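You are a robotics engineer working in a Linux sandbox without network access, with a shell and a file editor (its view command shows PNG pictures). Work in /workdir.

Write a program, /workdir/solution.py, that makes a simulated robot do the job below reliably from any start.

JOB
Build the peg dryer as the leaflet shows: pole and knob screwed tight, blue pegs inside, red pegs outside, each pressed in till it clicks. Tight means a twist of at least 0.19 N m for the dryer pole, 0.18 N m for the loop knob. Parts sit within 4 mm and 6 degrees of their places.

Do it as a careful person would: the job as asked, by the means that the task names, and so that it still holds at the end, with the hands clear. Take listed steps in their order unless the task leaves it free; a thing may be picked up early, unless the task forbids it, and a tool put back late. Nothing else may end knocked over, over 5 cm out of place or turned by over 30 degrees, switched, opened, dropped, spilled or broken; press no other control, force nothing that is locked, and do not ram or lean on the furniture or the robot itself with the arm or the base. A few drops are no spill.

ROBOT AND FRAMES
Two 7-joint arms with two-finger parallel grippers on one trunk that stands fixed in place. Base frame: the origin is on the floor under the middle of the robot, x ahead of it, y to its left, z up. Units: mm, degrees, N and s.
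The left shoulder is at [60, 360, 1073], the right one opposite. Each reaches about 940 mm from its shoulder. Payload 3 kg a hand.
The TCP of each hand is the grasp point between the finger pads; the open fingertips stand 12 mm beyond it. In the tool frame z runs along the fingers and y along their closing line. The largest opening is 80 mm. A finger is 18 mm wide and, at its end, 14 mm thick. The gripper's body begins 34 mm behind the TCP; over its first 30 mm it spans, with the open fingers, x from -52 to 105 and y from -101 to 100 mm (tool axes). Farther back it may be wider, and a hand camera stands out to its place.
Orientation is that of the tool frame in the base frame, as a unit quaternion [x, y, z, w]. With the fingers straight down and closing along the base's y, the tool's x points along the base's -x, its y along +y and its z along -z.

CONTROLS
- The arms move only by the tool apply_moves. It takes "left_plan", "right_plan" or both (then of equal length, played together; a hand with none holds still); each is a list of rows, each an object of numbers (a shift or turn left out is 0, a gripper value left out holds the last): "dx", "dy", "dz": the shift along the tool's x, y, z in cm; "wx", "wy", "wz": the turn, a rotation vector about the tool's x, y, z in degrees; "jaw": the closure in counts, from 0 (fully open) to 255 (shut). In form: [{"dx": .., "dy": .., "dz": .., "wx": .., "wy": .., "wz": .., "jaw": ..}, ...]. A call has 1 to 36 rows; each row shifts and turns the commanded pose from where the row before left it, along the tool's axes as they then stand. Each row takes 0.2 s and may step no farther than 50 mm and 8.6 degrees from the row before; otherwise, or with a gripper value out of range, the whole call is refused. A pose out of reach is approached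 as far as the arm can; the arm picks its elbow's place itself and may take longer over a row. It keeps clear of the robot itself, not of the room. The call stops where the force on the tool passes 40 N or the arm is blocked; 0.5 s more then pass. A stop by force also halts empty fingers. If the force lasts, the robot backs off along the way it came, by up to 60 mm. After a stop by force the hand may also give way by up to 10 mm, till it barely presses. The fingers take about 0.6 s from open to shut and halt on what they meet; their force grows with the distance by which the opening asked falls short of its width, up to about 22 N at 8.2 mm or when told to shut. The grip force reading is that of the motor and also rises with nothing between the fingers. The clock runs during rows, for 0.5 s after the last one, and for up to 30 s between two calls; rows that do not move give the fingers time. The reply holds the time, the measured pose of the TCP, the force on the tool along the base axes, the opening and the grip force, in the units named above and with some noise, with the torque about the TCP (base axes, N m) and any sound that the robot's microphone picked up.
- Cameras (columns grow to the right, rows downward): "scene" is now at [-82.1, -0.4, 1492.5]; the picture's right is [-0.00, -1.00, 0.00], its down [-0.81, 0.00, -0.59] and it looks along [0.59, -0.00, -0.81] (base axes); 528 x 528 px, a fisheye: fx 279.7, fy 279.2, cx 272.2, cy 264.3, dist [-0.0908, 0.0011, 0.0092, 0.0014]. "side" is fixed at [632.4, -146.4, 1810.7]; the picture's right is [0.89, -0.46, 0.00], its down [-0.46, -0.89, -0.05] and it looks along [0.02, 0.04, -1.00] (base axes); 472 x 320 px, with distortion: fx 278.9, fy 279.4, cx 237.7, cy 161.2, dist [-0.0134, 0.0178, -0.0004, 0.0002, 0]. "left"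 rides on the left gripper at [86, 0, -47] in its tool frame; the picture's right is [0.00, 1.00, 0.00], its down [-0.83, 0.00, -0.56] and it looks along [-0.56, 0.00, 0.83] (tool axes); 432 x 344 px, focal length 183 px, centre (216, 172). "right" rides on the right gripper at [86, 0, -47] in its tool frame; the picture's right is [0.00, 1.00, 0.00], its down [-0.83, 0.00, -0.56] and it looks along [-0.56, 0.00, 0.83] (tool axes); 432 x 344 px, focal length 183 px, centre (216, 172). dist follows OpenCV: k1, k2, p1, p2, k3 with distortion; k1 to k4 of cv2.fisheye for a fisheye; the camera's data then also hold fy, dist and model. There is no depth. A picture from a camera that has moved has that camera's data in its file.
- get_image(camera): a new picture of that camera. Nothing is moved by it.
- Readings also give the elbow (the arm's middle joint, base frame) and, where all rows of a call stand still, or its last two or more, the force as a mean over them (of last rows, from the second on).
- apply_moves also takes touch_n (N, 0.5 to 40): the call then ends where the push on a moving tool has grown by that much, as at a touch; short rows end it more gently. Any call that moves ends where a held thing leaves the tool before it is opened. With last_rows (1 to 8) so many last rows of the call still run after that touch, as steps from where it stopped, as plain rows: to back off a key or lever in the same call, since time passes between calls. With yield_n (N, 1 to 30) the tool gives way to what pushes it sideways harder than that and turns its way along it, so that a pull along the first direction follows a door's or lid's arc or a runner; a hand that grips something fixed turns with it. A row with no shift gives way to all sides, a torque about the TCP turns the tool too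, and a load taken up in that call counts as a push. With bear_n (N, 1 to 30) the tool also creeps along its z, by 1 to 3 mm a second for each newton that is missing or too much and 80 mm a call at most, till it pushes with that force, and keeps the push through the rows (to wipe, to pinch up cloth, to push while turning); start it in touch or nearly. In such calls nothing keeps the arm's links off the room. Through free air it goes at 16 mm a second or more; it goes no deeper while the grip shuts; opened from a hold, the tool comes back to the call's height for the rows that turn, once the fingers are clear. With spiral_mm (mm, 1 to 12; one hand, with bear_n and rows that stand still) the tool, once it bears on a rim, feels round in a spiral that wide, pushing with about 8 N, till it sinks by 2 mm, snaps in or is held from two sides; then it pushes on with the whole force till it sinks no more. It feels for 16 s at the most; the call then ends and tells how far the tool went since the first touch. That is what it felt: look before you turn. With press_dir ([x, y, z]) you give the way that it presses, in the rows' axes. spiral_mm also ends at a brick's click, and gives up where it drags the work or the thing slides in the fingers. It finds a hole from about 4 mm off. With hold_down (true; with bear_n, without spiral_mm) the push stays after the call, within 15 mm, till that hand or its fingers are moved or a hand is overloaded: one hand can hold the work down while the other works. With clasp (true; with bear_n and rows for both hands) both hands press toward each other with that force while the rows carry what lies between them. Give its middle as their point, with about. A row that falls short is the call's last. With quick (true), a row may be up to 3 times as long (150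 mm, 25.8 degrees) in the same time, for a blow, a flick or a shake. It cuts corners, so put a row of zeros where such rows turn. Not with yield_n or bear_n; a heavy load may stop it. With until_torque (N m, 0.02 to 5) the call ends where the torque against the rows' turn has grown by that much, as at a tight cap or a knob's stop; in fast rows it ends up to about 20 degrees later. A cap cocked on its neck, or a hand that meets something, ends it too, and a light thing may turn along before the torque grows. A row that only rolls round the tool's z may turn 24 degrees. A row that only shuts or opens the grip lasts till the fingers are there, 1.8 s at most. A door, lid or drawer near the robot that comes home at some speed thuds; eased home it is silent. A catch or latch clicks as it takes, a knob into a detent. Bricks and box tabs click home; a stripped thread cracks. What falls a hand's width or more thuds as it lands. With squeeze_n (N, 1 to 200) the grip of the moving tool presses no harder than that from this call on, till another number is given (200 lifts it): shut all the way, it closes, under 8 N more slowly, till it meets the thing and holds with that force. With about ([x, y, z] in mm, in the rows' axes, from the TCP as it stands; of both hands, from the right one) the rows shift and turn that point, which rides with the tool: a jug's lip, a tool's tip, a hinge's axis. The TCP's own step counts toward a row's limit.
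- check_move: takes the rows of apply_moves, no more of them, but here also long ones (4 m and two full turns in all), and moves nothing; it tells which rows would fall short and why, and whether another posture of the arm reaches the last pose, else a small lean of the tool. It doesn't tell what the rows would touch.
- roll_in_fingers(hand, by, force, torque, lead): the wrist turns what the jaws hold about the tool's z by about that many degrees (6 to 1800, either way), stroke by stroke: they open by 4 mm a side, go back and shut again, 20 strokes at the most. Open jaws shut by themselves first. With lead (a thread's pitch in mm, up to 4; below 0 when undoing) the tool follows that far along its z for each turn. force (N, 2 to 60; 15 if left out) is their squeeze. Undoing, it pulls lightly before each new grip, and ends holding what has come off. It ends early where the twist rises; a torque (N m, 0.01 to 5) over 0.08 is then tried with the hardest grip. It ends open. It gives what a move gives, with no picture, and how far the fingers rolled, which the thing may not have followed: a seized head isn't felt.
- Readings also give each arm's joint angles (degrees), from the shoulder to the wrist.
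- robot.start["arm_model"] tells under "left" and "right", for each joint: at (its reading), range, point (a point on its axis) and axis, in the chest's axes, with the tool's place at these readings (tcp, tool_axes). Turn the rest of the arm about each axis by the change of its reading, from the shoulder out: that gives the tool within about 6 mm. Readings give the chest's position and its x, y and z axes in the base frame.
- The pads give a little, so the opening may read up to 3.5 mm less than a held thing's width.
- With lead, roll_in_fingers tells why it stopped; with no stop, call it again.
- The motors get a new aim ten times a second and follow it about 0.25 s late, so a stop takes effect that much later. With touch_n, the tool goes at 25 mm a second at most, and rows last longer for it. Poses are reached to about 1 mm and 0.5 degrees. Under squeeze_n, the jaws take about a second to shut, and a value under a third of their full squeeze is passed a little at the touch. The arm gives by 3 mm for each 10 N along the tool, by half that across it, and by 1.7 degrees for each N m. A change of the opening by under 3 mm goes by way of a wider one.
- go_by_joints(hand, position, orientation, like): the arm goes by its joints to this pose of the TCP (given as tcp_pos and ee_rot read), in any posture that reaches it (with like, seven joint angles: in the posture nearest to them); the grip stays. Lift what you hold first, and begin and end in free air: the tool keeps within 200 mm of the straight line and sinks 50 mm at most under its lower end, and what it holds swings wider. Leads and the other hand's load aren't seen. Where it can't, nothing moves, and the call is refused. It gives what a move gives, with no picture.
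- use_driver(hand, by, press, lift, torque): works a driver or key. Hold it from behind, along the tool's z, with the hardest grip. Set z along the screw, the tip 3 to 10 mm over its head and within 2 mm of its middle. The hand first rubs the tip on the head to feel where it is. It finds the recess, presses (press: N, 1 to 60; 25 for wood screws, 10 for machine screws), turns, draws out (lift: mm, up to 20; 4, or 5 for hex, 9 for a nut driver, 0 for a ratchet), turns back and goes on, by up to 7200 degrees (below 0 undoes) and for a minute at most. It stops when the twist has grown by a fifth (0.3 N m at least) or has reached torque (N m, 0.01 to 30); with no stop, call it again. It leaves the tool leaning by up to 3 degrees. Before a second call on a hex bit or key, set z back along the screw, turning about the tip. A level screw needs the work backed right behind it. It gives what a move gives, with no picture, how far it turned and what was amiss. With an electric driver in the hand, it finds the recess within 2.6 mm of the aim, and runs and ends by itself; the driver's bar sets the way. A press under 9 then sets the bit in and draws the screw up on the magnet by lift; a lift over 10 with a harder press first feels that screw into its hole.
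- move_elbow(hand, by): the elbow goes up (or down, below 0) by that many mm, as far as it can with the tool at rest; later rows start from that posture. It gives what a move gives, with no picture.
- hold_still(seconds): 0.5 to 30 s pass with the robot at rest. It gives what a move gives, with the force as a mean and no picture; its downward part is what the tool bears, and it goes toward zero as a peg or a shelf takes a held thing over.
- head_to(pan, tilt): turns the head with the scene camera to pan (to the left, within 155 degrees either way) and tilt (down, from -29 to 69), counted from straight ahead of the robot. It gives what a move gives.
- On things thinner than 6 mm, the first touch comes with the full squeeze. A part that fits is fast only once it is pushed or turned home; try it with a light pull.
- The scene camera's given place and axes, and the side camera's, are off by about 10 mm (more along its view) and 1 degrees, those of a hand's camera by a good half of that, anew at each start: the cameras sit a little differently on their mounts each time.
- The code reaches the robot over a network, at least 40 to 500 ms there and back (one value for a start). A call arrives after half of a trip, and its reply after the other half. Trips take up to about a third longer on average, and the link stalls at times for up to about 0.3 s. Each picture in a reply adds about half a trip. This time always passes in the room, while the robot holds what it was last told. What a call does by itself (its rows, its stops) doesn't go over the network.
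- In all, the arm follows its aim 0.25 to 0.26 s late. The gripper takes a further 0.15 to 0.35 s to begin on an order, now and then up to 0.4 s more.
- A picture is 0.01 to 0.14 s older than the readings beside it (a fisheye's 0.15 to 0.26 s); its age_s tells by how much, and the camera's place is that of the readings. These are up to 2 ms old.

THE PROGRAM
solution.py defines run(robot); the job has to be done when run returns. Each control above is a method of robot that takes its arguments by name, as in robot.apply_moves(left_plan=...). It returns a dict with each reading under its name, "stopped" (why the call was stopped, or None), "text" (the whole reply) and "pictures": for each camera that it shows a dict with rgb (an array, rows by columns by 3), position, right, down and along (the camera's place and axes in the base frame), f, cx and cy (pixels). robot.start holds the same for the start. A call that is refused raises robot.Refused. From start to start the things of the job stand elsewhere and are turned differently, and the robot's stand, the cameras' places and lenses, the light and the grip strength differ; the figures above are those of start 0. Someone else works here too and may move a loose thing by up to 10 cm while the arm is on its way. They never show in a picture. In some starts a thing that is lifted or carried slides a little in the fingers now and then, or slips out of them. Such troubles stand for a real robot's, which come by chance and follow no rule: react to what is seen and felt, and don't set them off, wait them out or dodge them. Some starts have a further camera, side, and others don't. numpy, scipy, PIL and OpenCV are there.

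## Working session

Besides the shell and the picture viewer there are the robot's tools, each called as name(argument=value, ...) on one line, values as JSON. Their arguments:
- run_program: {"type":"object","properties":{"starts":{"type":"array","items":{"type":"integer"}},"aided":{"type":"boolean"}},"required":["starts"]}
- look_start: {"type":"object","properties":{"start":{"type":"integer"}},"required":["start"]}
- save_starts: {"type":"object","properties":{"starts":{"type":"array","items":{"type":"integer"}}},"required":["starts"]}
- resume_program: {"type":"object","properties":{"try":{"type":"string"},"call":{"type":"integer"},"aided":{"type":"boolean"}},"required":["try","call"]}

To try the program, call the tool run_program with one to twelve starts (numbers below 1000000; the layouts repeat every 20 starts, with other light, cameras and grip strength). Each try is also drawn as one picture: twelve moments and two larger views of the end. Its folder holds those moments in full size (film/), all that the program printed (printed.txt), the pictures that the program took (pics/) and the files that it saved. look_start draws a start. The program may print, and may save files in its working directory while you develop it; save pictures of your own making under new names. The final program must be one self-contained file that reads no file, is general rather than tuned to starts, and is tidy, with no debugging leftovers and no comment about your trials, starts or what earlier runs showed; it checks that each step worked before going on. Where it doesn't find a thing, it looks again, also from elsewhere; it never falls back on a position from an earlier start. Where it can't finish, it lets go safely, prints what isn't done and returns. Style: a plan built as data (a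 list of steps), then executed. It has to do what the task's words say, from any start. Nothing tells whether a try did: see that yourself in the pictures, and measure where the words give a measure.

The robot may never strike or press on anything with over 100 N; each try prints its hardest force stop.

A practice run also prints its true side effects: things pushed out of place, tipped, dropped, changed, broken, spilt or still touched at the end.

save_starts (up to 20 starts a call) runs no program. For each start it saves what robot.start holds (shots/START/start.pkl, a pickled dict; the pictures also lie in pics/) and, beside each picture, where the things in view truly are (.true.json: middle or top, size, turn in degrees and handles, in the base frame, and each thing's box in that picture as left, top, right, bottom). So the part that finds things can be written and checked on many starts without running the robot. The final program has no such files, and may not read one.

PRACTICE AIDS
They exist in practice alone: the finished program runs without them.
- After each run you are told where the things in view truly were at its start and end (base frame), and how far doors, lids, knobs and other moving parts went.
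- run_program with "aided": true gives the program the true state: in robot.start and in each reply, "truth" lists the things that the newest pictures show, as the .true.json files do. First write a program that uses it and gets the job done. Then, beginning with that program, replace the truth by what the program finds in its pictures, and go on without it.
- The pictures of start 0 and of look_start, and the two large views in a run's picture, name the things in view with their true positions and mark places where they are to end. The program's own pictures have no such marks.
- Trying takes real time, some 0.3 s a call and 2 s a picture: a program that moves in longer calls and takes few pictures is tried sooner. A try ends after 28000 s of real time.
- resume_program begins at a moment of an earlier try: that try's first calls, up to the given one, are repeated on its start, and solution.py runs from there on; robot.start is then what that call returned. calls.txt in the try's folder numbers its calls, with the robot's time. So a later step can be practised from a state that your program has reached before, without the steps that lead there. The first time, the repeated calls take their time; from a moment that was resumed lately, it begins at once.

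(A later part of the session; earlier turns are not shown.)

```bash
cd /workdir && ls && wc -l src/*.py dev/*.py && cat src/a_geom.py
```

```text
dev
pics
runs
shots
solution.py
src
start0
   276 src/a_geom.py
   257 src/b_vision.py
   200 src/c_hand.py
   587 src/d_job.py
    13 dev/build.py
    25 dev/e1.py
    34 dev/e10.py
    47 dev/e11.py
    22 dev/e12.py
    82 dev/e13.py
    38 dev/e2.py
    38 dev/e3.py
    41 dev/e4.py
    44 dev/e5.py
    20 dev/e6.py
    17 dev/e7.py
    26 dev/e8.py
    31 dev/e9.py
    85 dev/lib0.py
    20 dev/m1.py
    42 dev/m2.py
    29 dev/m3.py
    70 dev/meas.py
    52 dev/off.py
    29 dev/t1.py
    15 dev/t2.py
    16 dev/t3.py
    15 dev/t4.py
    25 dev/t5.py
     9 dev/t6.py
    15 dev/view.py
    91 dev/wrap.py
  2311 total
"""Builds the peg dryer with two arms.

Every part is a small solid model.  The hand cameras find the parts by their outlines and
measure them by their edges; each part is then gripped, measured in the fingers, carried
over its place and seated by touch.  PLAN, at the end, lists the steps.
"""
import functools
import itertools
from collections import namedtuple

import cv2
import numpy as np
from scipy.spatial.transform import Rotation

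inv = np.linalg.inv
norm = np.linalg.norm


class Trouble(Exception):
    """Something did not go as planned; the step is tried again from what is known now."""


# ----------------------------------------------------------------------------------------
# Poses: 4 x 4 matrices, in mm and degrees

def shift(x=0.0, y=0.0, z=0.0):
    pose = np.eye(4)
    pose[:3, 3] = x, y, z
    return pose


def turn(x=0.0, y=0.0, z=0.0):
    pose = np.eye(4)
    pose[:3, :3] = cv2.Rodrigues(np.radians([x, y, z]))[0]
    return pose


def down(yaw, pitch=0.0):
    """Fingers down, the camera looking along yaw; pitch swings the fingertips that way."""
    return turn(z=yaw) @ turn(y=180 - pitch)


def about(frame, motion):
    """A motion given in the frame's axes, as a motion in the base frame."""
    return frame @ motion @ inv(frame)


def moved(pose, points):
    return points @ np.swapaxes(pose[..., :3, :3], -1, -2) + pose[..., None, :3, 3]


def place_of(pose):
    return pose[:3, 3]


def rotvec(pose):
    return Rotation.from_matrix(pose[:3, :3]).as_rotvec(degrees=True)


def yaw_of(pose):
    return np.degrees(np.arctan2(pose[1, 0] - pose[0, 1], pose[0, 0] + pose[1, 1]))


def tilt_of(pose):
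    return np.degrees(np.arccos(np.clip(pose[2, 2], -1, 1)))


def wrap(angle, period=360.0):
    return (angle + period / 2) % period - period / 2


def steps(reach, step):
    count = int(round(reach / step))
    return np.arange(-count, count + 1) * step


def grid(x=(0,), y=(0,), z=(0,), wx=(0,), wy=(0,), wz=(0,)):
    """All combinations of the given shifts and turns, one a row."""
    return np.stack(np.meshgrid(x, y, z, wx, wy, wz), -1).reshape(-1, 6).astype(float)


def motions(rows):
    stack = np.tile(np.eye(4), (len(rows), 1, 1))
    stack[:, :3, :3] = Rotation.from_rotvec(rows[:, 3:], degrees=True).as_matrix()
    stack[:, :3, 3] = rows[:, :3]
    return stack


# ----------------------------------------------------------------------------------------
# Solid models.  Edge samples are rows of a point and the edge's direction there.

SPACING = 2.5
SKIN = 0.25


def line(a, b):
    a, b = np.array(a, float), np.array(b, float)
    count = max(1, int(norm(b - a) / SPACING))
    along = (np.arange(count)[:, None] + 1) / (count + 1)
    return np.hstack([a + along * (b - a), np.tile((b - a) / norm(b - a), (count, 1))])


def ring(radius, z):
    angle = np.linspace(0, 2 * np.pi, max(20, int(2 * np.pi * radius / SPACING)), endpoint=False)
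    c, s = np.cos(angle), np.sin(angle)
    return np.c_[radius * c, radius * s, z + 0 * c, -s, c, 0 * c]


def slab(low, high, eye, rays):
    a, b = (low - eye) / (rays + 1e-9), (high - eye) / (rays + 1e-9)
    return np.minimum(a, b), np.maximum(a, b)


class Solid:
    """A convex solid in its own frame, with holes right through it."""

    def __init__(self, at, holes):
        self.at = np.eye(4) if at is None else at
        self.back = inv(self.at)
        self.holes = holes

    def crossing(self, eye, rays, grow):
        """Where the rays from the eye enter and leave, in ray lengths."""
        return self.span(moved(self.back, eye[None])[0], rays @ self.at[:3, :3], grow)

    def hides(self, eye, rays, filled):
        enter, leave = self.crossing(eye, rays, -SKIN)
        leave = leave if filled else np.minimum(leave, 1)
        hidden = (enter > 0) & (enter < leave)
        for hole in () if filled else self.holes:
            first, last = hole.crossing(eye, rays, SKIN)
            hidden &= (first > enter) | (last < leave)
        return hidden

    def distance(self, points):
        outside = self.outside(moved(self.back, points))
        return norm(np.maximum(outside, 0), axis=-1) + np.minimum(outside.max(-1), 0)

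    def edges(self, eye=None):
        rows = self.corners
        if eye is not None:
            rows = np.vstack([rows, *self.flanks(moved(self.back, eye[None])[0])])
        rows = np.hstack([moved(self.at, rows[:, :3]), rows[:, 3:] @ self.at[:3, :3].T])
        return np.vstack([rows] + [hole.edges() for hole in self.holes])


class Block(Solid):
    def __init__(self, x, y, z, at=None, holes=()):
        super().__init__(at, holes)
        self.low, self.high = np.array([x, y, z], float).T
        pairs = itertools.combinations(np.array(list(itertools.product(x, y, z))), 2)
        self.corners = np.vstack([line(a, b) for a, b in pairs if np.count_nonzero(a != b) == 1])

    def span(self, eye, rays, grow):
        enter, leave = slab(self.low - grow, self.high + grow, eye, rays)
        return enter.max(1), leave.min(1)

    def outside(self, points):
        return np.maximum(self.low - points, points - self.high)

    def flanks(self, eye):
        return []


class Rod(Solid):
    """A cylinder along z, or a cone where the lower radius is given.  Rims are the ends that show as edges."""

    def __init__(self, radius, z, lower=None, at=None, holes=(), rims=(0, 1)):
        super().__init__(at, holes)
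        self.z, self.radii = z, (lower or radius, radius)
        self.corners = np.vstack([np.zeros((0, 6))] + [ring(self.radii[end], z[end]) for end in rims])

    def span(self, eye, rays, grow):
        enter, leave = slab(self.z[0] - grow, self.z[1] + grow, eye[2], rays[:, 2])
        square = (rays[:, :2] ** 2).sum(1) + 1e-9
        middle = -(rays[:, :2] @ eye[:2]) / square
        half = middle ** 2 - (eye[:2] @ eye[:2] - (min(self.radii) + grow) ** 2) / square
        half = np.sign(half) * np.sqrt(np.abs(half))
        return np.maximum(enter, middle - half), np.minimum(leave, middle + half)

    def outside(self, points):
        x, y, z = np.moveaxis(points, -1, 0)
        return np.stack([np.hypot(x, y) - max(self.radii), np.maximum(self.z[0] - z, z - self.z[1])], -1)

    def flanks(self, eye):
        """The two lines along which the sight grazes the mantle."""
        slope = (self.radii[1] - self.radii[0]) / (self.z[1] - self.z[0])
        cosine = (self.radii[0] + slope * (eye[2] - self.z[0])) / (norm(eye[:2]) + 1e-9)
        if abs(cosine) >= 1:
            return []
        angles = np.arctan2(eye[1], eye[0]) + np.arccos(cosine) * np.array([-1, 1])
        return [line(*[(r * np.cos(a), r * np.sin(a), h) for r, h in zip(self.radii, self.z)]) for a in angles]


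def box(x, y, z, **more):
    """A block centred on the z axis."""
    return Block((-x / 2, x / 2), (-y / 2, y / 2), z, **more)


def tube(radius, bore, z):
    return Rod(radius, z, holes=[Rod(bore, z)])


class Shape:
    """Solids, the colour that shows them, and the turn after which they look the same (0: any)."""

    def __init__(self, solids, colour=None, period=0):
        self.solids, self.colour, self.period = solids, colour, period
        self.points = np.vstack([solid.edges(eye)[:, :3] for solid in solids for eye in np.eye(3)[:2] * 1e3])
        self.points = self.points[np.unique(np.round(self.points / 3), axis=0, return_index=True)[1]]
        self.middle = (self.points.min(0) + self.points.max(0)) / 2
        self.radius = norm(self.points - self.middle, axis=1).max()
        self.height = self.points[:, 2].max()


class Body:
    def __init__(self, kind, pose, shape=None):
        self.kind, self.pose, self.shape = kind, pose, shape or SHAPES[kind]

    @property
    def middle(self):
        return moved(self.pose, self.shape.middle[None])[0]

    @property
    def points(self):
        return moved(self.pose, self.shape.points)

    def copy(self, pose=None):
        return Body(self.kind, self.pose if pose is None else pose, self.shape)

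    def hides(self, eye, points, filled=False):
        """Which points lie behind the body, or with filled, anywhere within its outline."""
        local = moved(inv(self.pose), np.vstack([eye, points]))
        eye, rays = local[0], local[1:] - local[0]
        hidden = np.zeros(len(rays), bool)
        near = norm(np.cross(self.shape.middle - eye, rays), axis=1) < self.shape.radius * norm(rays, axis=1)
        if near.any():
            hidden[near] = np.any([solid.hides(eye, rays[near], filled) for solid in self.shape.solids], 0)
        return hidden

    def distance(self, points):
        local = moved(inv(self.pose), points)
        return np.min([solid.distance(local) for solid in self.shape.solids], 0)


PEG = [Rod(6, (0, 7), lower=3.2, rims=[0]), Rod(6, (7, 42), rims=[]), Rod(6.9, (41.7, 54)), Rod(10, (54, 64.3)),
       Rod(8.5, (64.3, 66), lower=10, rims=[1])]
SOCKETS = [box(10.8, 10.8, (0, 22), at=turn(z=a) @ shift(18)) for a in (0, 90, 180, 270)]
LOOP = [Rod(3, (-4, 4), at=shift(z=27) @ turn(y=a) @ shift(12.2), rims=[]) for a in range(-216, 37, 36)]
SHAPES = {
    "foot": Shape([Rod(76, (0.8, 12.4)), Rod(13.8, (14, 20.5)), Rod(4.8, (21.8, 35.4))], "white"),
    "dish": Shape([tube(69.9, 66.4, (0.5, 17.8)), tube(66.4, 14.8, (1.5, 3))], "teal"),
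    "pole": Shape([Rod(15.9, (0.8, 14.6)), Rod(11, (16, 134)), Rod(18, (137, 139.8)), Rod(5.9, (140, 180.5)),
                   Rod(3.7, (181.5, 196.5))], "white"),
    "hub": Shape([box(56, 56, (0, 22), holes=SOCKETS + [Rod(6.5, (0, 22))])], "teal", 90),
    "arm": Shape([Block((-6, 116), (-11, 11), (17, 29), holes=[Rod(7.4, (17, 29), at=shift(x)) for x in (55, 101)]),
                  box(10, 10, (0, 17))], "white", 360),
    "disc": Shape([tube(26.8, 6.5, (0.6, 8.5))], "teal"),
    "knob": Shape([Rod(15.1, (0.8, 17.8))] + LOOP, "white", 180),
    "blue peg": Shape(PEG, "blue"),
    "red peg": Shape(PEG, "red"),
}


@functools.lru_cache(None)
def gripper_shape(width):
    """The hand in the tool frame, with the fingers that far apart."""
    solids = [box(52, 202, (-64, -34)), box(64, 206, (-104, -64)), Block((-52, -26), (-18, 18), (-80, -40)),
              Block((32, 106), (-14, 14), (-84, -34)), Rod(48, (-270, -104))]
    for side in (turn(), turn(z=180)):
        at = side @ shift(y=width / 2)
        solids += [Block((-9.5, 9.5), (0, 14.5), (-6, 12), at), Block((-10, 10), (4, 19), (-18, -6), at),
                   Block((-11, 11), (4, 25), (-34, -18), at)]
    return Shape(solids)
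```

```bash
cd /workdir && cat src/b_vision.py
```

```text
# ----------------------------------------------------------------------------------------
# Vision

TILE = 60
Sighting = namedtuple("Sighting", "view body points pixels normals sides weights")


class View:
    """A picture of a hand camera, with the bodies that rode on the hand at that moment."""

    def __init__(self, hand, picture, nominal, riders):
        self.hand, self.nominal, self.riders = hand, nominal, riders
        self.focal, self.centre = picture["f"], np.array([picture["cx"], picture["cy"]]) - 0.5
        self.rgb = cv2.GaussianBlur(np.asarray(picture["rgb"], np.float32), (0, 0), 0.6)
        self.size = np.array(self.rgb.shape[1::-1])
        red, green, blue = cv2.split(self.rgb)
        total, least, most = red + green + blue + 24, self.rgb.min(2) + 8, self.rgb.max(2) + 8
        self.colours = {"teal": np.maximum(green - red, 0) / total / 0.12,
                        "red": np.maximum(red - 2 * green + np.minimum(blue, red / 2), 0) / total / 0.16,
                        "blue": np.maximum(blue - green, 0) / total / 0.10,
                        "white": (np.log(least) + least / most) / 0.35}

    @property
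    def pose(self):
        return self.nominal @ self.hand.mount

    def project(self, points):
        local = moved(inv(self.pose), points)
        return local[..., :2] / np.maximum(local[..., 2:], 1.0) * self.focal + self.centre

    def rays(self, pixels):
        return np.c_[(pixels - self.centre) / self.focal, np.ones(len(pixels))] @ self.pose[:3, :3].T

    def inside(self, pixels, margin=3):
        return ((pixels > margin) & (pixels < self.size - 1 - margin)).all(-1)

    def sample(self, image, pixels):
        pixels = pixels.astype(np.float32)
        return cv2.remap(image, pixels[..., 0], pixels[..., 1], cv2.INTER_LINEAR, borderMode=cv2.BORDER_REPLICATE)

    def edges(self, body, others):
        """The body's visible edge points; for each, a step of one pixel across the edge, and
        whether that step leads out of the body's outline (1), into it (-1) or neither (0)."""
        eye = place_of(self.pose)
        local_eye = moved(inv(body.pose), eye[None])[0]
        rows = np.vstack([solid.edges(local_eye) for solid in body.shape.solids])
        points, along = moved(body.pose, rows[:, :3]), rows[:, 3:] @ body.pose[:3, :3].T
        keep = self.inside(self.project(points)) & ~body.hides(eye, points)
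        points, along = points[keep], along[keep]
        across = np.cross(along, points - eye)
        across /= norm(across, axis=1)[:, None] + 1e-9
        across *= ((points - eye) @ self.pose[:3, 2])[:, None] / self.focal
        keep = np.ones(len(points), bool)
        for other in [*others, *self.riders]:
            if other is not body:
                for side in (-2, 2) if other.kind == "gripper" else (0,):
                    keep &= ~other.hides(eye, points + side * across)
        points, across = points[keep], across[keep]
        sides = body.hides(eye, points - 1.5 * across, True).astype(int) - body.hides(eye, points + 1.5 * across, True)
        return points, across, sides

    def scores(self, body, others, moves, width, by_colour=True):
        """How well the picture shows the body after each of the moves (up to 1), judged by the contrast
        width mm to both sides of its edges: in its own colour along the outline, or in any colour."""
        points, across, sides = self.edges(body, others)
        if by_colour:
            points, across = points[sides != 0], (across * sides[:, None])[sides != 0]
        if len(points) < 10:
            return np.zeros(len(moves))
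        across = across * np.maximum(1.3, width / norm(across, axis=1))[:, None]
        every = len(points) // (60 if by_colour else 120) + 1
        inner, outer = (self.project(moved(moves, (points + s * across)[::every])) for s in (-1, 1))
        if by_colour:
            image = self.colours[body.shape.colour]
            contrast = np.clip(self.sample(image, inner) - self.sample(image, outer), -1, 1)
        else:
            a, b = self.sample(self.rgb, inner), self.sample(self.rgb, outer)
            contrast = np.tanh(norm(a - b, axis=2) / (0.1 * (a + b).mean(2) + 12))
        return (contrast * self.inside(inner)).mean(1)

    def shows(self, body, others):
        """The share of the body that is in the picture and not behind the hand or another part."""
        points, eye = body.points[::4], place_of(self.pose)
        seen = self.inside(self.project(points))
        for other in [other for other in others if other.shape.colour] + self.riders:
            if other is not body:
                seen &= ~other.hides(eye, points)
        return seen.mean()

    def sight(self, body, others, reach):
        """Finds the body's edges in the picture, up to reach pixels from where they should be."""
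        points, across, sides = self.edges(body, others)
        if not len(points):
            return None
        pixels = self.project(points)
        along = self.project(points + np.cross(across, self.rays(pixels))) - pixels
        normals = np.c_[-along[:, 1], along[:, 0]] / (norm(along, axis=1)[:, None] + 1e-9)
        normals *= np.sign((normals * (self.project(points + across) - pixels)).sum(1))[:, None]
        offsets = steps(reach + 1, 0.25)
        profile = self.sample(self.rgb, pixels[:, None] + offsets[:, None] * normals[:, None])
        slope, offsets = norm(profile[:, 4:] - profile[:, :-4], axis=2), offsets[2:-2]
        left, middle, right = slope[:, :-2], slope[:, 1:-1], slope[:, 2:]
        peaks = middle * (middle >= left) * (middle > right) * np.exp(-0.5 * (offsets[1:-1] / reach) ** 2)
        best = np.arange(len(points)), peaks.argmax(1)
        left, middle, right = left[best], middle[best], right[best]
        found = offsets[1:-1][best[1]] + 0.125 * (left - right) / np.minimum(left - 2 * middle + right, -1e-6)
        weights = np.clip((middle - 3) / 12, 0, 1) * (peaks[best] > 0)
        return Sighting(self, body, moved(inv(body.pose), points),
                        pixels + np.where(weights > 0, found, 0)[:, None] * normals, normals, sides, weights)


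def misses(sighting):
    """How far each edge point of the model lies from the edge in the picture, in pixels."""
    view, body = sighting.view, sighting.body
    return ((view.project(moved(body.pose, sighting.points)) - sighting.pixels) * sighting.normals).sum(1)


class Freedom:
    """A way in which bodies may move together: the spreads of three shifts and three turns along the
    frame's axes.  Without bodies it stands for the camera on its mount."""

    def __init__(self, bodies, frame, spread):
        self.bodies, self.frame, self.spread = bodies, frame, np.maximum(spread, 1e-3)
        self.used = np.zeros(6)

    def slopes(self, sighting, points, pull):
        if self.bodies and sighting.body not in self.bodies:
            return np.zeros((len(points), 6))
        frame, sign = (self.frame, 1) if self.bodies else (sighting.view.pose, -1)
        axes = frame[:3, :3]
        return sign * np.hstack([pull @ axes, np.radians(np.cross(points - place_of(frame), pull) @ axes)])

    def take(self, step, hand):
        self.used += step
        motion = shift(*step[:3]) @ turn(*step[3:])
        for body in self.bodies:
            body.pose = about(self.frame, motion) @ body.pose
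        if not self.bodies:
            hand.mount = hand.mount @ motion

    def scan(self, views, others, rows, width, by_colour=True, judges=None):
        """Takes the row of shifts and turns after which the pictures show the bodies best, and returns its score."""
        moves = about(self.frame, motions(rows))
        scores = np.mean([view.scores(body, others, moves, width, by_colour)
                          for view in views for body in judges or self.bodies], 0)
        best = np.argmax(scores - 0.01 * norm((self.used + rows) / self.spread, axis=1))
        self.take(rows[best], views[0].hand)
        return scores[best]


def adjust(sightings, freedoms, scale):
    """Robust least squares that lays the models' edges on the sighted ones.  Each outline may
    also look a little swollen or shrunk."""
    count = 6 * len(freedoms)
    stiffness = np.r_[np.concatenate([f.spread for f in freedoms]), np.full(len(sightings), 0.2)] ** -2.0
    for _ in range(3):
        matrix = np.diag(stiffness)
        gradient = stiffness * np.r_[np.concatenate([f.used for f in freedoms]), np.zeros(len(sightings))]
        for index, seen in enumerate(sightings):
            camera, points = seen.view.pose, moved(seen.body.pose, seen.points)
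            local = moved(inv(camera), points)
            pull = np.c_[seen.normals, -(seen.normals * local[:, :2]).sum(1) / local[:, 2]]
            pull = (pull * seen.view.focal / local[:, 2:]) @ camera[:3, :3].T
            slopes = np.zeros((len(points), len(stiffness)))
            slopes[:, :count] = np.hstack([f.slopes(seen, points, pull) for f in freedoms])
            slopes[:, count + index] = seen.sides
            error = misses(seen)
            weighted = slopes.T * seen.weights / (1 + (error / scale) ** 2) / 0.7 ** 2
            matrix += weighted @ slopes
            gradient += weighted @ error
        step = -np.linalg.solve(matrix, gradient)
        for index, freedom in enumerate(freedoms):
            freedom.take(step[6 * index:6 * index + 6], sightings[0].view.hand)


def fit(views, bodies, freedoms, others, reaches=(3, 2, 1.5, 1.25)):
    """Refines the bodies' poses.  Returns, for each body, the share of its outline that the pictures bear out."""
    sightings = []
    for reach in reaches:
        sightings = [view.sight(body, others, reach) for view in views for body in bodies]
        sightings = [seen for seen in sightings if seen]
        if sightings:
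            adjust(sightings, freedoms, reach / 3)
    support = {}
    for body in bodies:
        borne = [((np.abs(misses(s)) < 0.8) & (s.weights > 0.1))[s.sides != 0] for s in sightings if s.body is body]
        support[body] = sum(b.sum() for b in borne) / max(12, sum(len(b) for b in borne))
    return support


def sight_frame(view, point):
    """A frame at the point whose z runs along the line of sight."""
    ray = moved(inv(view.pose), point[None])[0]
    axis = np.cross([0, 0, 1], ray / norm(ray))
    frame = view.pose @ turn(*np.degrees(axis * np.arcsin(norm(axis)) / (norm(axis) + 1e-9)))
    frame[:3, 3] = point
    return frame


def fit_mount(views, bodies, others):
    """Finds how the camera sits on its hand, from pictures of bodies that stand on one table.
    Returns by how much that table is higher than was thought."""
    sightings, rows = [], grid(steps(20, 2), steps(20, 2), steps(16, 8))
    for view, body in itertools.product(views, bodies):
        if view.shows(body, others) > 0.6 * max(v.shows(body, others) for v in views):
            home = body.pose
            Freedom([body], sight_frame(view, body.middle), [10] * 6).scan([view], others, rows, 2)
            if fit([view], [body], [Freedom([body], body.pose, [3, 3, 3, 0, 0, 3])], others)[body] > 0.55:
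                sightings.append(view.sight(body, others, 1.5))
            body.pose = home
    if len({seen.view for seen in sightings}) < 4:
        raise Trouble("too few good pictures to adjust the camera")
    table = Freedom(bodies, np.eye(4), [0, 0, 20, 0, 0, 0])
    freedoms = [Freedom([], None, [8, 8, 8, 1, 1, 1]), table]
    freedoms += [Freedom([b], b.pose, [20, 20, 0.2, 0, 0, 10 * (b.shape.period > 0)]) for b in bodies]
    for scale in (10, 3, 1):
        adjust(sightings, freedoms, scale)
    if np.median(list(fit(views, bodies, freedoms, others, (2, 1.5, 1.25)).values())) < 0.55:
        raise Trouble("the pictures don't agree on how the camera sits")
    return table.used[2]


def search(views, kind, rests, spots, others):
    """Bodies of a kind that the pictures show near the spots, with their scores, best first.
    A rest is a pose in which such a body may lie at the origin, and the turn after which that repeats."""
    shape, guesses = SHAPES[kind], []
    patch = grid(steps(40, 5), steps(40, 5))[:, :3]
    for view, (rest, period), spot in itertools.product(views, rests, spots):
        pixels = view.project(patch + [*spot, moved(rest, shape.middle[None])[0, 2]])
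        tint = view.sample(view.colours[shape.colour], pixels[None])[0][view.inside(pixels)]
        if len(tint) > 30 and np.ptp(tint) > 0.9:
            rows = grid(steps(TILE / 2, 5), steps(TILE / 2, 5), wz=steps(18 * (period > 0), 9))
            for yaw in np.arange(0, max(period, 1), 45):
                body = Body(kind, shift(*spot) @ turn(z=yaw) @ rest)
                score = Freedom([body], shift(*spot), [100] * 6).scan([view], others, rows, 4)
                if score > 0.35 and not overlaps(body, others):
                    guesses.append((score, body, period))
    found = []
    for _, body, period in sorted(guesses, key=lambda guess: -guess[0])[:40]:
        shares = np.array([view.shows(body, others) for view in views])
        showing = [view for view, share in zip(views, shares) if share >= 0.7 * shares.max()]
        frame = shift(*body.middle)
        Freedom([body], frame, [10] * 6).scan(
            showing, others, grid(steps(6, 1.5), steps(6, 1.5), wz=steps(6 * (period > 0), 2)), 2)
        score = np.mean([Freedom([body.copy()], frame, [10] * 6).scan([view], others, grid(steps(3, 1), steps(3, 1)), 1.5)
                         for view in showing])
        found.append((score * min(1, shares.max() / 0.6), body))
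    return sorted(found, key=lambda item: -item[0])


def overlaps(body, others):
    """Whether the body would stand where one of the other parts does."""
    return any(other.shape.colour and norm(other.middle - body.middle) < other.shape.radius + body.shape.radius
               and min(other.distance(body.points).min(), body.distance(other.points).min()) < -2.5
               for other in others)
```

```bash
cd /workdir && cat src/c_hand.py
```

```text
# ----------------------------------------------------------------------------------------
# Arms

CAMERA = shift(85.8, 0, -47.45) @ turn(y=-34.2) @ turn(z=90)
ROW_KEYS = ("dx", "dy", "dz", "wx", "wy", "wz")
STRETCH = 713
WRIST_TURN = 156


class Hand:
    """One arm with its gripper and camera.  aim is the commanded pose and pose the measured one;
    load is the part in the fingers and hold its pose in the tool frame."""

    def __init__(self, robot, side):
        self.robot, self.side, self.sign = robot, side, 1 if side == "left" else -1
        self.shoulder = np.array(robot.start["chest position"]) + [60, 360 * self.sign, 0]
        self.mount, self.load, self.hold, self.gripped = np.eye(4), None, None, None
        self.read(robot.start)
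        self.aim = self.pose
        self.offset = place_of(self.pose @ CAMERA) - robot.start["pictures"][side]["position"]

    def read(self, reply):
        self.pose = shift(*reply[self.side + "_tcp_pos"])
        self.pose[:3, :3] = Rotation.from_quat(reply[self.side + "_ee_rot"]).as_matrix()
        self.force, self.torque = (np.array(reply[self.side + key]) for key in ("_ft_force", "_torque"))
        self.width, self.text = reply[self.side + "_width"], reply["text"]
        if self.load:
            self.load.pose = self.pose @ self.hold

    def look(self):
        picture = self.robot.get_image(camera=self.side)["pictures"][self.side]
        self.offset += 0.15 * np.clip(place_of(self.pose @ CAMERA) - picture["position"] - self.offset, -0.5, 0.5)
        nominal = shift(*(picture["position"] + self.offset))
        axes = np.array([picture[key] for key in ("right", "down", "along")]).T
        nominal[:3, :3] = Rotation.from_matrix(axes).as_matrix()
        tool = nominal @ inv(CAMERA)
        riders = [Body("gripper", tool, gripper_shape(round(self.width)))]
        return View(self, picture, nominal, riders + ([self.load.copy(tool @ self.hold)] if self.load else []))

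    def bearing(self, point):
        return np.degrees(np.arctan2(point[1] - self.shoulder[1], point[0] - self.shoulder[0]))

    def split(self, pose):
        """The tool's lean as a rotation vector, its yaw, and that yaw as counted from the wrist's middle."""
        upright = pose @ turn(y=180)
        middle = self.bearing(place_of(pose) - 207 * pose[:3, 2]) - 45 * self.sign
        twist = wrap(yaw_of(upright) - middle)
        return rotvec(upright @ turn(z=-middle - twist)), middle + twist, twist

    def wrist(self, pose):
        axis = pose[:3, 2]
        flange = place_of(pose) - 207 * axis
        back = self.shoulder - flange
        back -= axis * (back @ axis)
        return flange + 88 * back / norm(back)

    def slack(self, pose):
        """What the arm has to spare at the pose: mm of stretch, or degrees of a wrist joint."""
        forearm = self.wrist(pose) - self.shoulder
        bend = np.degrees(np.arccos(forearm @ pose[:3, 2] / norm(forearm)))
        return min(STRETCH - norm(forearm), norm(forearm) - 300, WRIST_TURN - abs(self.split(pose)[2]), bend - 35)

    def between(self, start, end, pace):
        (lean, yaw, _), (last_lean, last_yaw, _) = self.split(start), self.split(end)
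        way = place_of(end) - place_of(start)
        count = int(max(norm(way) / pace, np.hypot(last_yaw - yaw, norm(last_lean - lean)) / 7.8)) + 1
        return [shift(*(place_of(start) + part * way)) @ turn(*(lean + part * (last_lean - lean)))
                @ down(yaw + part * (last_yaw - yaw)) for part in np.arange(1, count + 1) / count]

    def play(self, rows, end, **options):
        """Sends the rows, which lead to the pose end.  Returns whether a touch or a torque ended them early."""
        start = self.aim
        reply = self.robot.apply_moves(**{self.side + "_plan": rows}, **options)
        self.read(reply)
        stopped, miss = reply["stopped"] or "", place_of(self.pose) - place_of(end)
        if "row's line" in stopped:
            way = place_of(end) - place_of(start)
            self.aim = shift(*(way * (miss @ way) / (way @ way + 1e-9))) @ end
        elif stopped or "out of reach" in self.text:
            self.aim = self.pose
        else:
            self.aim = shift(*(0.25 * miss * (norm(self.force) < 2.5))) @ end
        if "left the tool" in stopped:
            self.load = None
            raise Trouble("the part slipped out of the fingers")
        if stopped and "asked" not in stopped:
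            raise Trouble(stopped)
        if "out of reach" in self.text and norm(miss) > 4:
            raise Trouble("a pose was out of reach")
        return bool(stopped)

    def move(self, *goals, pace=40, width=None, rest=0, **options):
        """Straight moves through the goals, pace mm a row (one number, or one for each goal)."""
        poses = [self.aim]
        for goal, length in zip(goals, np.broadcast_to(pace, len(goals))):
            poses += self.between(poses[-1], goal, length)
        poses += poses[-1:] * rest
        relative = [inv(a) @ b for a, b in zip(poses, poses[1:])]
        rows = [dict(zip(ROW_KEYS, np.r_[place_of(step) / 10, rotvec(step)].tolist())) for step in relative]
        if width is not None:
            rows[0]["jaw"] = jaw_for(width)
        for first in range(0, len(rows), 36):
            if self.play(rows[first:first + 36], poses[min(first + 36, len(rows))], **options):
                return True
        return False

    def settle(self, goal):
        """Goes to a nearby pose and makes up for what the arm is still off by."""
        for _ in range(3):
            self.move(goal, pace=8, rest=1)
            if norm(place_of(self.pose) - place_of(goal)) < 0.6:
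                break

    def roll(self, angle, pitch=0.0, **options):
        """Turns about the tool's axis, clockwise from above, and follows a thread of that pitch."""
        count = int(abs(angle) / 20) + 1
        rows = [{"wz": angle / count, "dz": pitch * angle / 3600 / count}] * count
        return self.play(rows, self.aim @ turn(z=angle) @ shift(z=pitch * angle / 360), **options)

    def fingers(self, width):
        self.play([{"jaw": jaw_for(width)}], self.aim)

    def twist(self, readings):
        """The mean torque against a clockwise turn."""
        total = 0.0
        for _ in range(readings):
            self.play([{"dx": 0.0}], self.aim)
            total += self.torque[2]
        return total / readings


def jaw_for(width):
    return int(round(255 * (1 - width / 80)))


class Clutter:
    """What a hand has to keep off: points on the bodies' edges, and the table."""

    def __init__(self, hand, bodies, table, width, loaded=True):
        self.hand, self.table = hand, table
        points = np.vstack([np.zeros((1, 3))] + [body.points for body in bodies])
        self.points = points[np.unique(np.round(points / 5), axis=0, return_index=True)[1]]
        self.riders = [Body("gripper", np.eye(4), gripper_shape(round(width)))]
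        if loaded and hand.load:
            self.riders.append(hand.load.copy(hand.hold))

    def gap(self, pose, below=30.0):
        """The room round hand, load and forearm, up to 30 mm.  What lies more than below mm under them is left out."""
        wrist, gaps = self.hand.wrist(pose), [30.0]
        for rider in self.riders:
            body = rider.copy(pose @ rider.pose)
            lowest = body.points[:, 2].min()
            near = self.points[self.points[:, 2] > lowest - below]
            near = near[norm(near - body.middle, axis=1) < body.shape.radius + 30]
            gaps += [body.distance(near).min()] if len(near) else []
            gaps += [lowest - self.table] if lowest - self.table < below else []
        high = self.points[self.points[:, 2] > wrist[2] - 95]
        if len(high):
            back = (self.hand.shoulder - wrist) / norm(self.hand.shoulder - wrist)
            along = np.clip((high - wrist) @ back, -60, 250)
            gaps.append(norm(high - wrist - along[:, None] * back, axis=1).min() - 62)
        return min(gaps)

    def cost(self, poses):
        """How awkward the poses are to work at; infinite if they are out of reach or touch something."""
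        slack = min(self.hand.slack(pose) for pose in poses)
        gap = min(self.gap(pose, below=0.5) for pose in poses) if slack > 0 else 0
        return 0.5 * max(0, 20 - slack) + 2 * max(0, 15 - gap) if gap > 1.5 else np.inf

    def route(self, goal):
        """The shortest of some simple ways to the goal that stays clear and within reach, as a list of poses."""
        hand, start = self.hand, self.hand.aim
        margin = min(16, self.gap(start) - 1, self.gap(goal) - 1)
        least_slack = min(-2, hand.slack(start) - 2)
        home = (hand.shoulder - place_of(goal)) * [1, 1, 0]
        ways = []
        for rise, fall, pull in itertools.product(range(0, 300, 30), range(0, 300, 30), (0, 90, 180)):
            first, last = shift(z=rise) @ start, shift(z=fall) @ goal
            halfway = hand.between(first, last, 20) if pull else []
            way = [first] * (rise > 0) + [shift(*(pull * home / norm(home))) @ p for p in halfway[len(halfway) // 2:][:1]]
            way += [last] * (fall > 0) + [goal]
            corners = np.array([place_of(pose) for pose in [start] + way])
            if corners[:, 2].max() < self.table + 380:
                ways.append((norm(np.diff(corners, axis=0), axis=1).sum(), way))
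        legs = {}

        def is_clear(a, b):
            key = a.tobytes() + b.tobytes()
            if key not in legs:
                poses = hand.between(a, b, 14)
                poses = poses[2::3] + poses[1::3] + poses[::3]
                legs[key] = all(hand.slack(pose) > least_slack and self.gap(pose) > margin for pose in poses)
            return legs[key]

        for _, way in sorted(ways, key=lambda item: item[0]):
            if all(is_clear(a, b) for a, b in zip([start] + way, way)):
                return way
        raise Trouble("there is no clear way")
```

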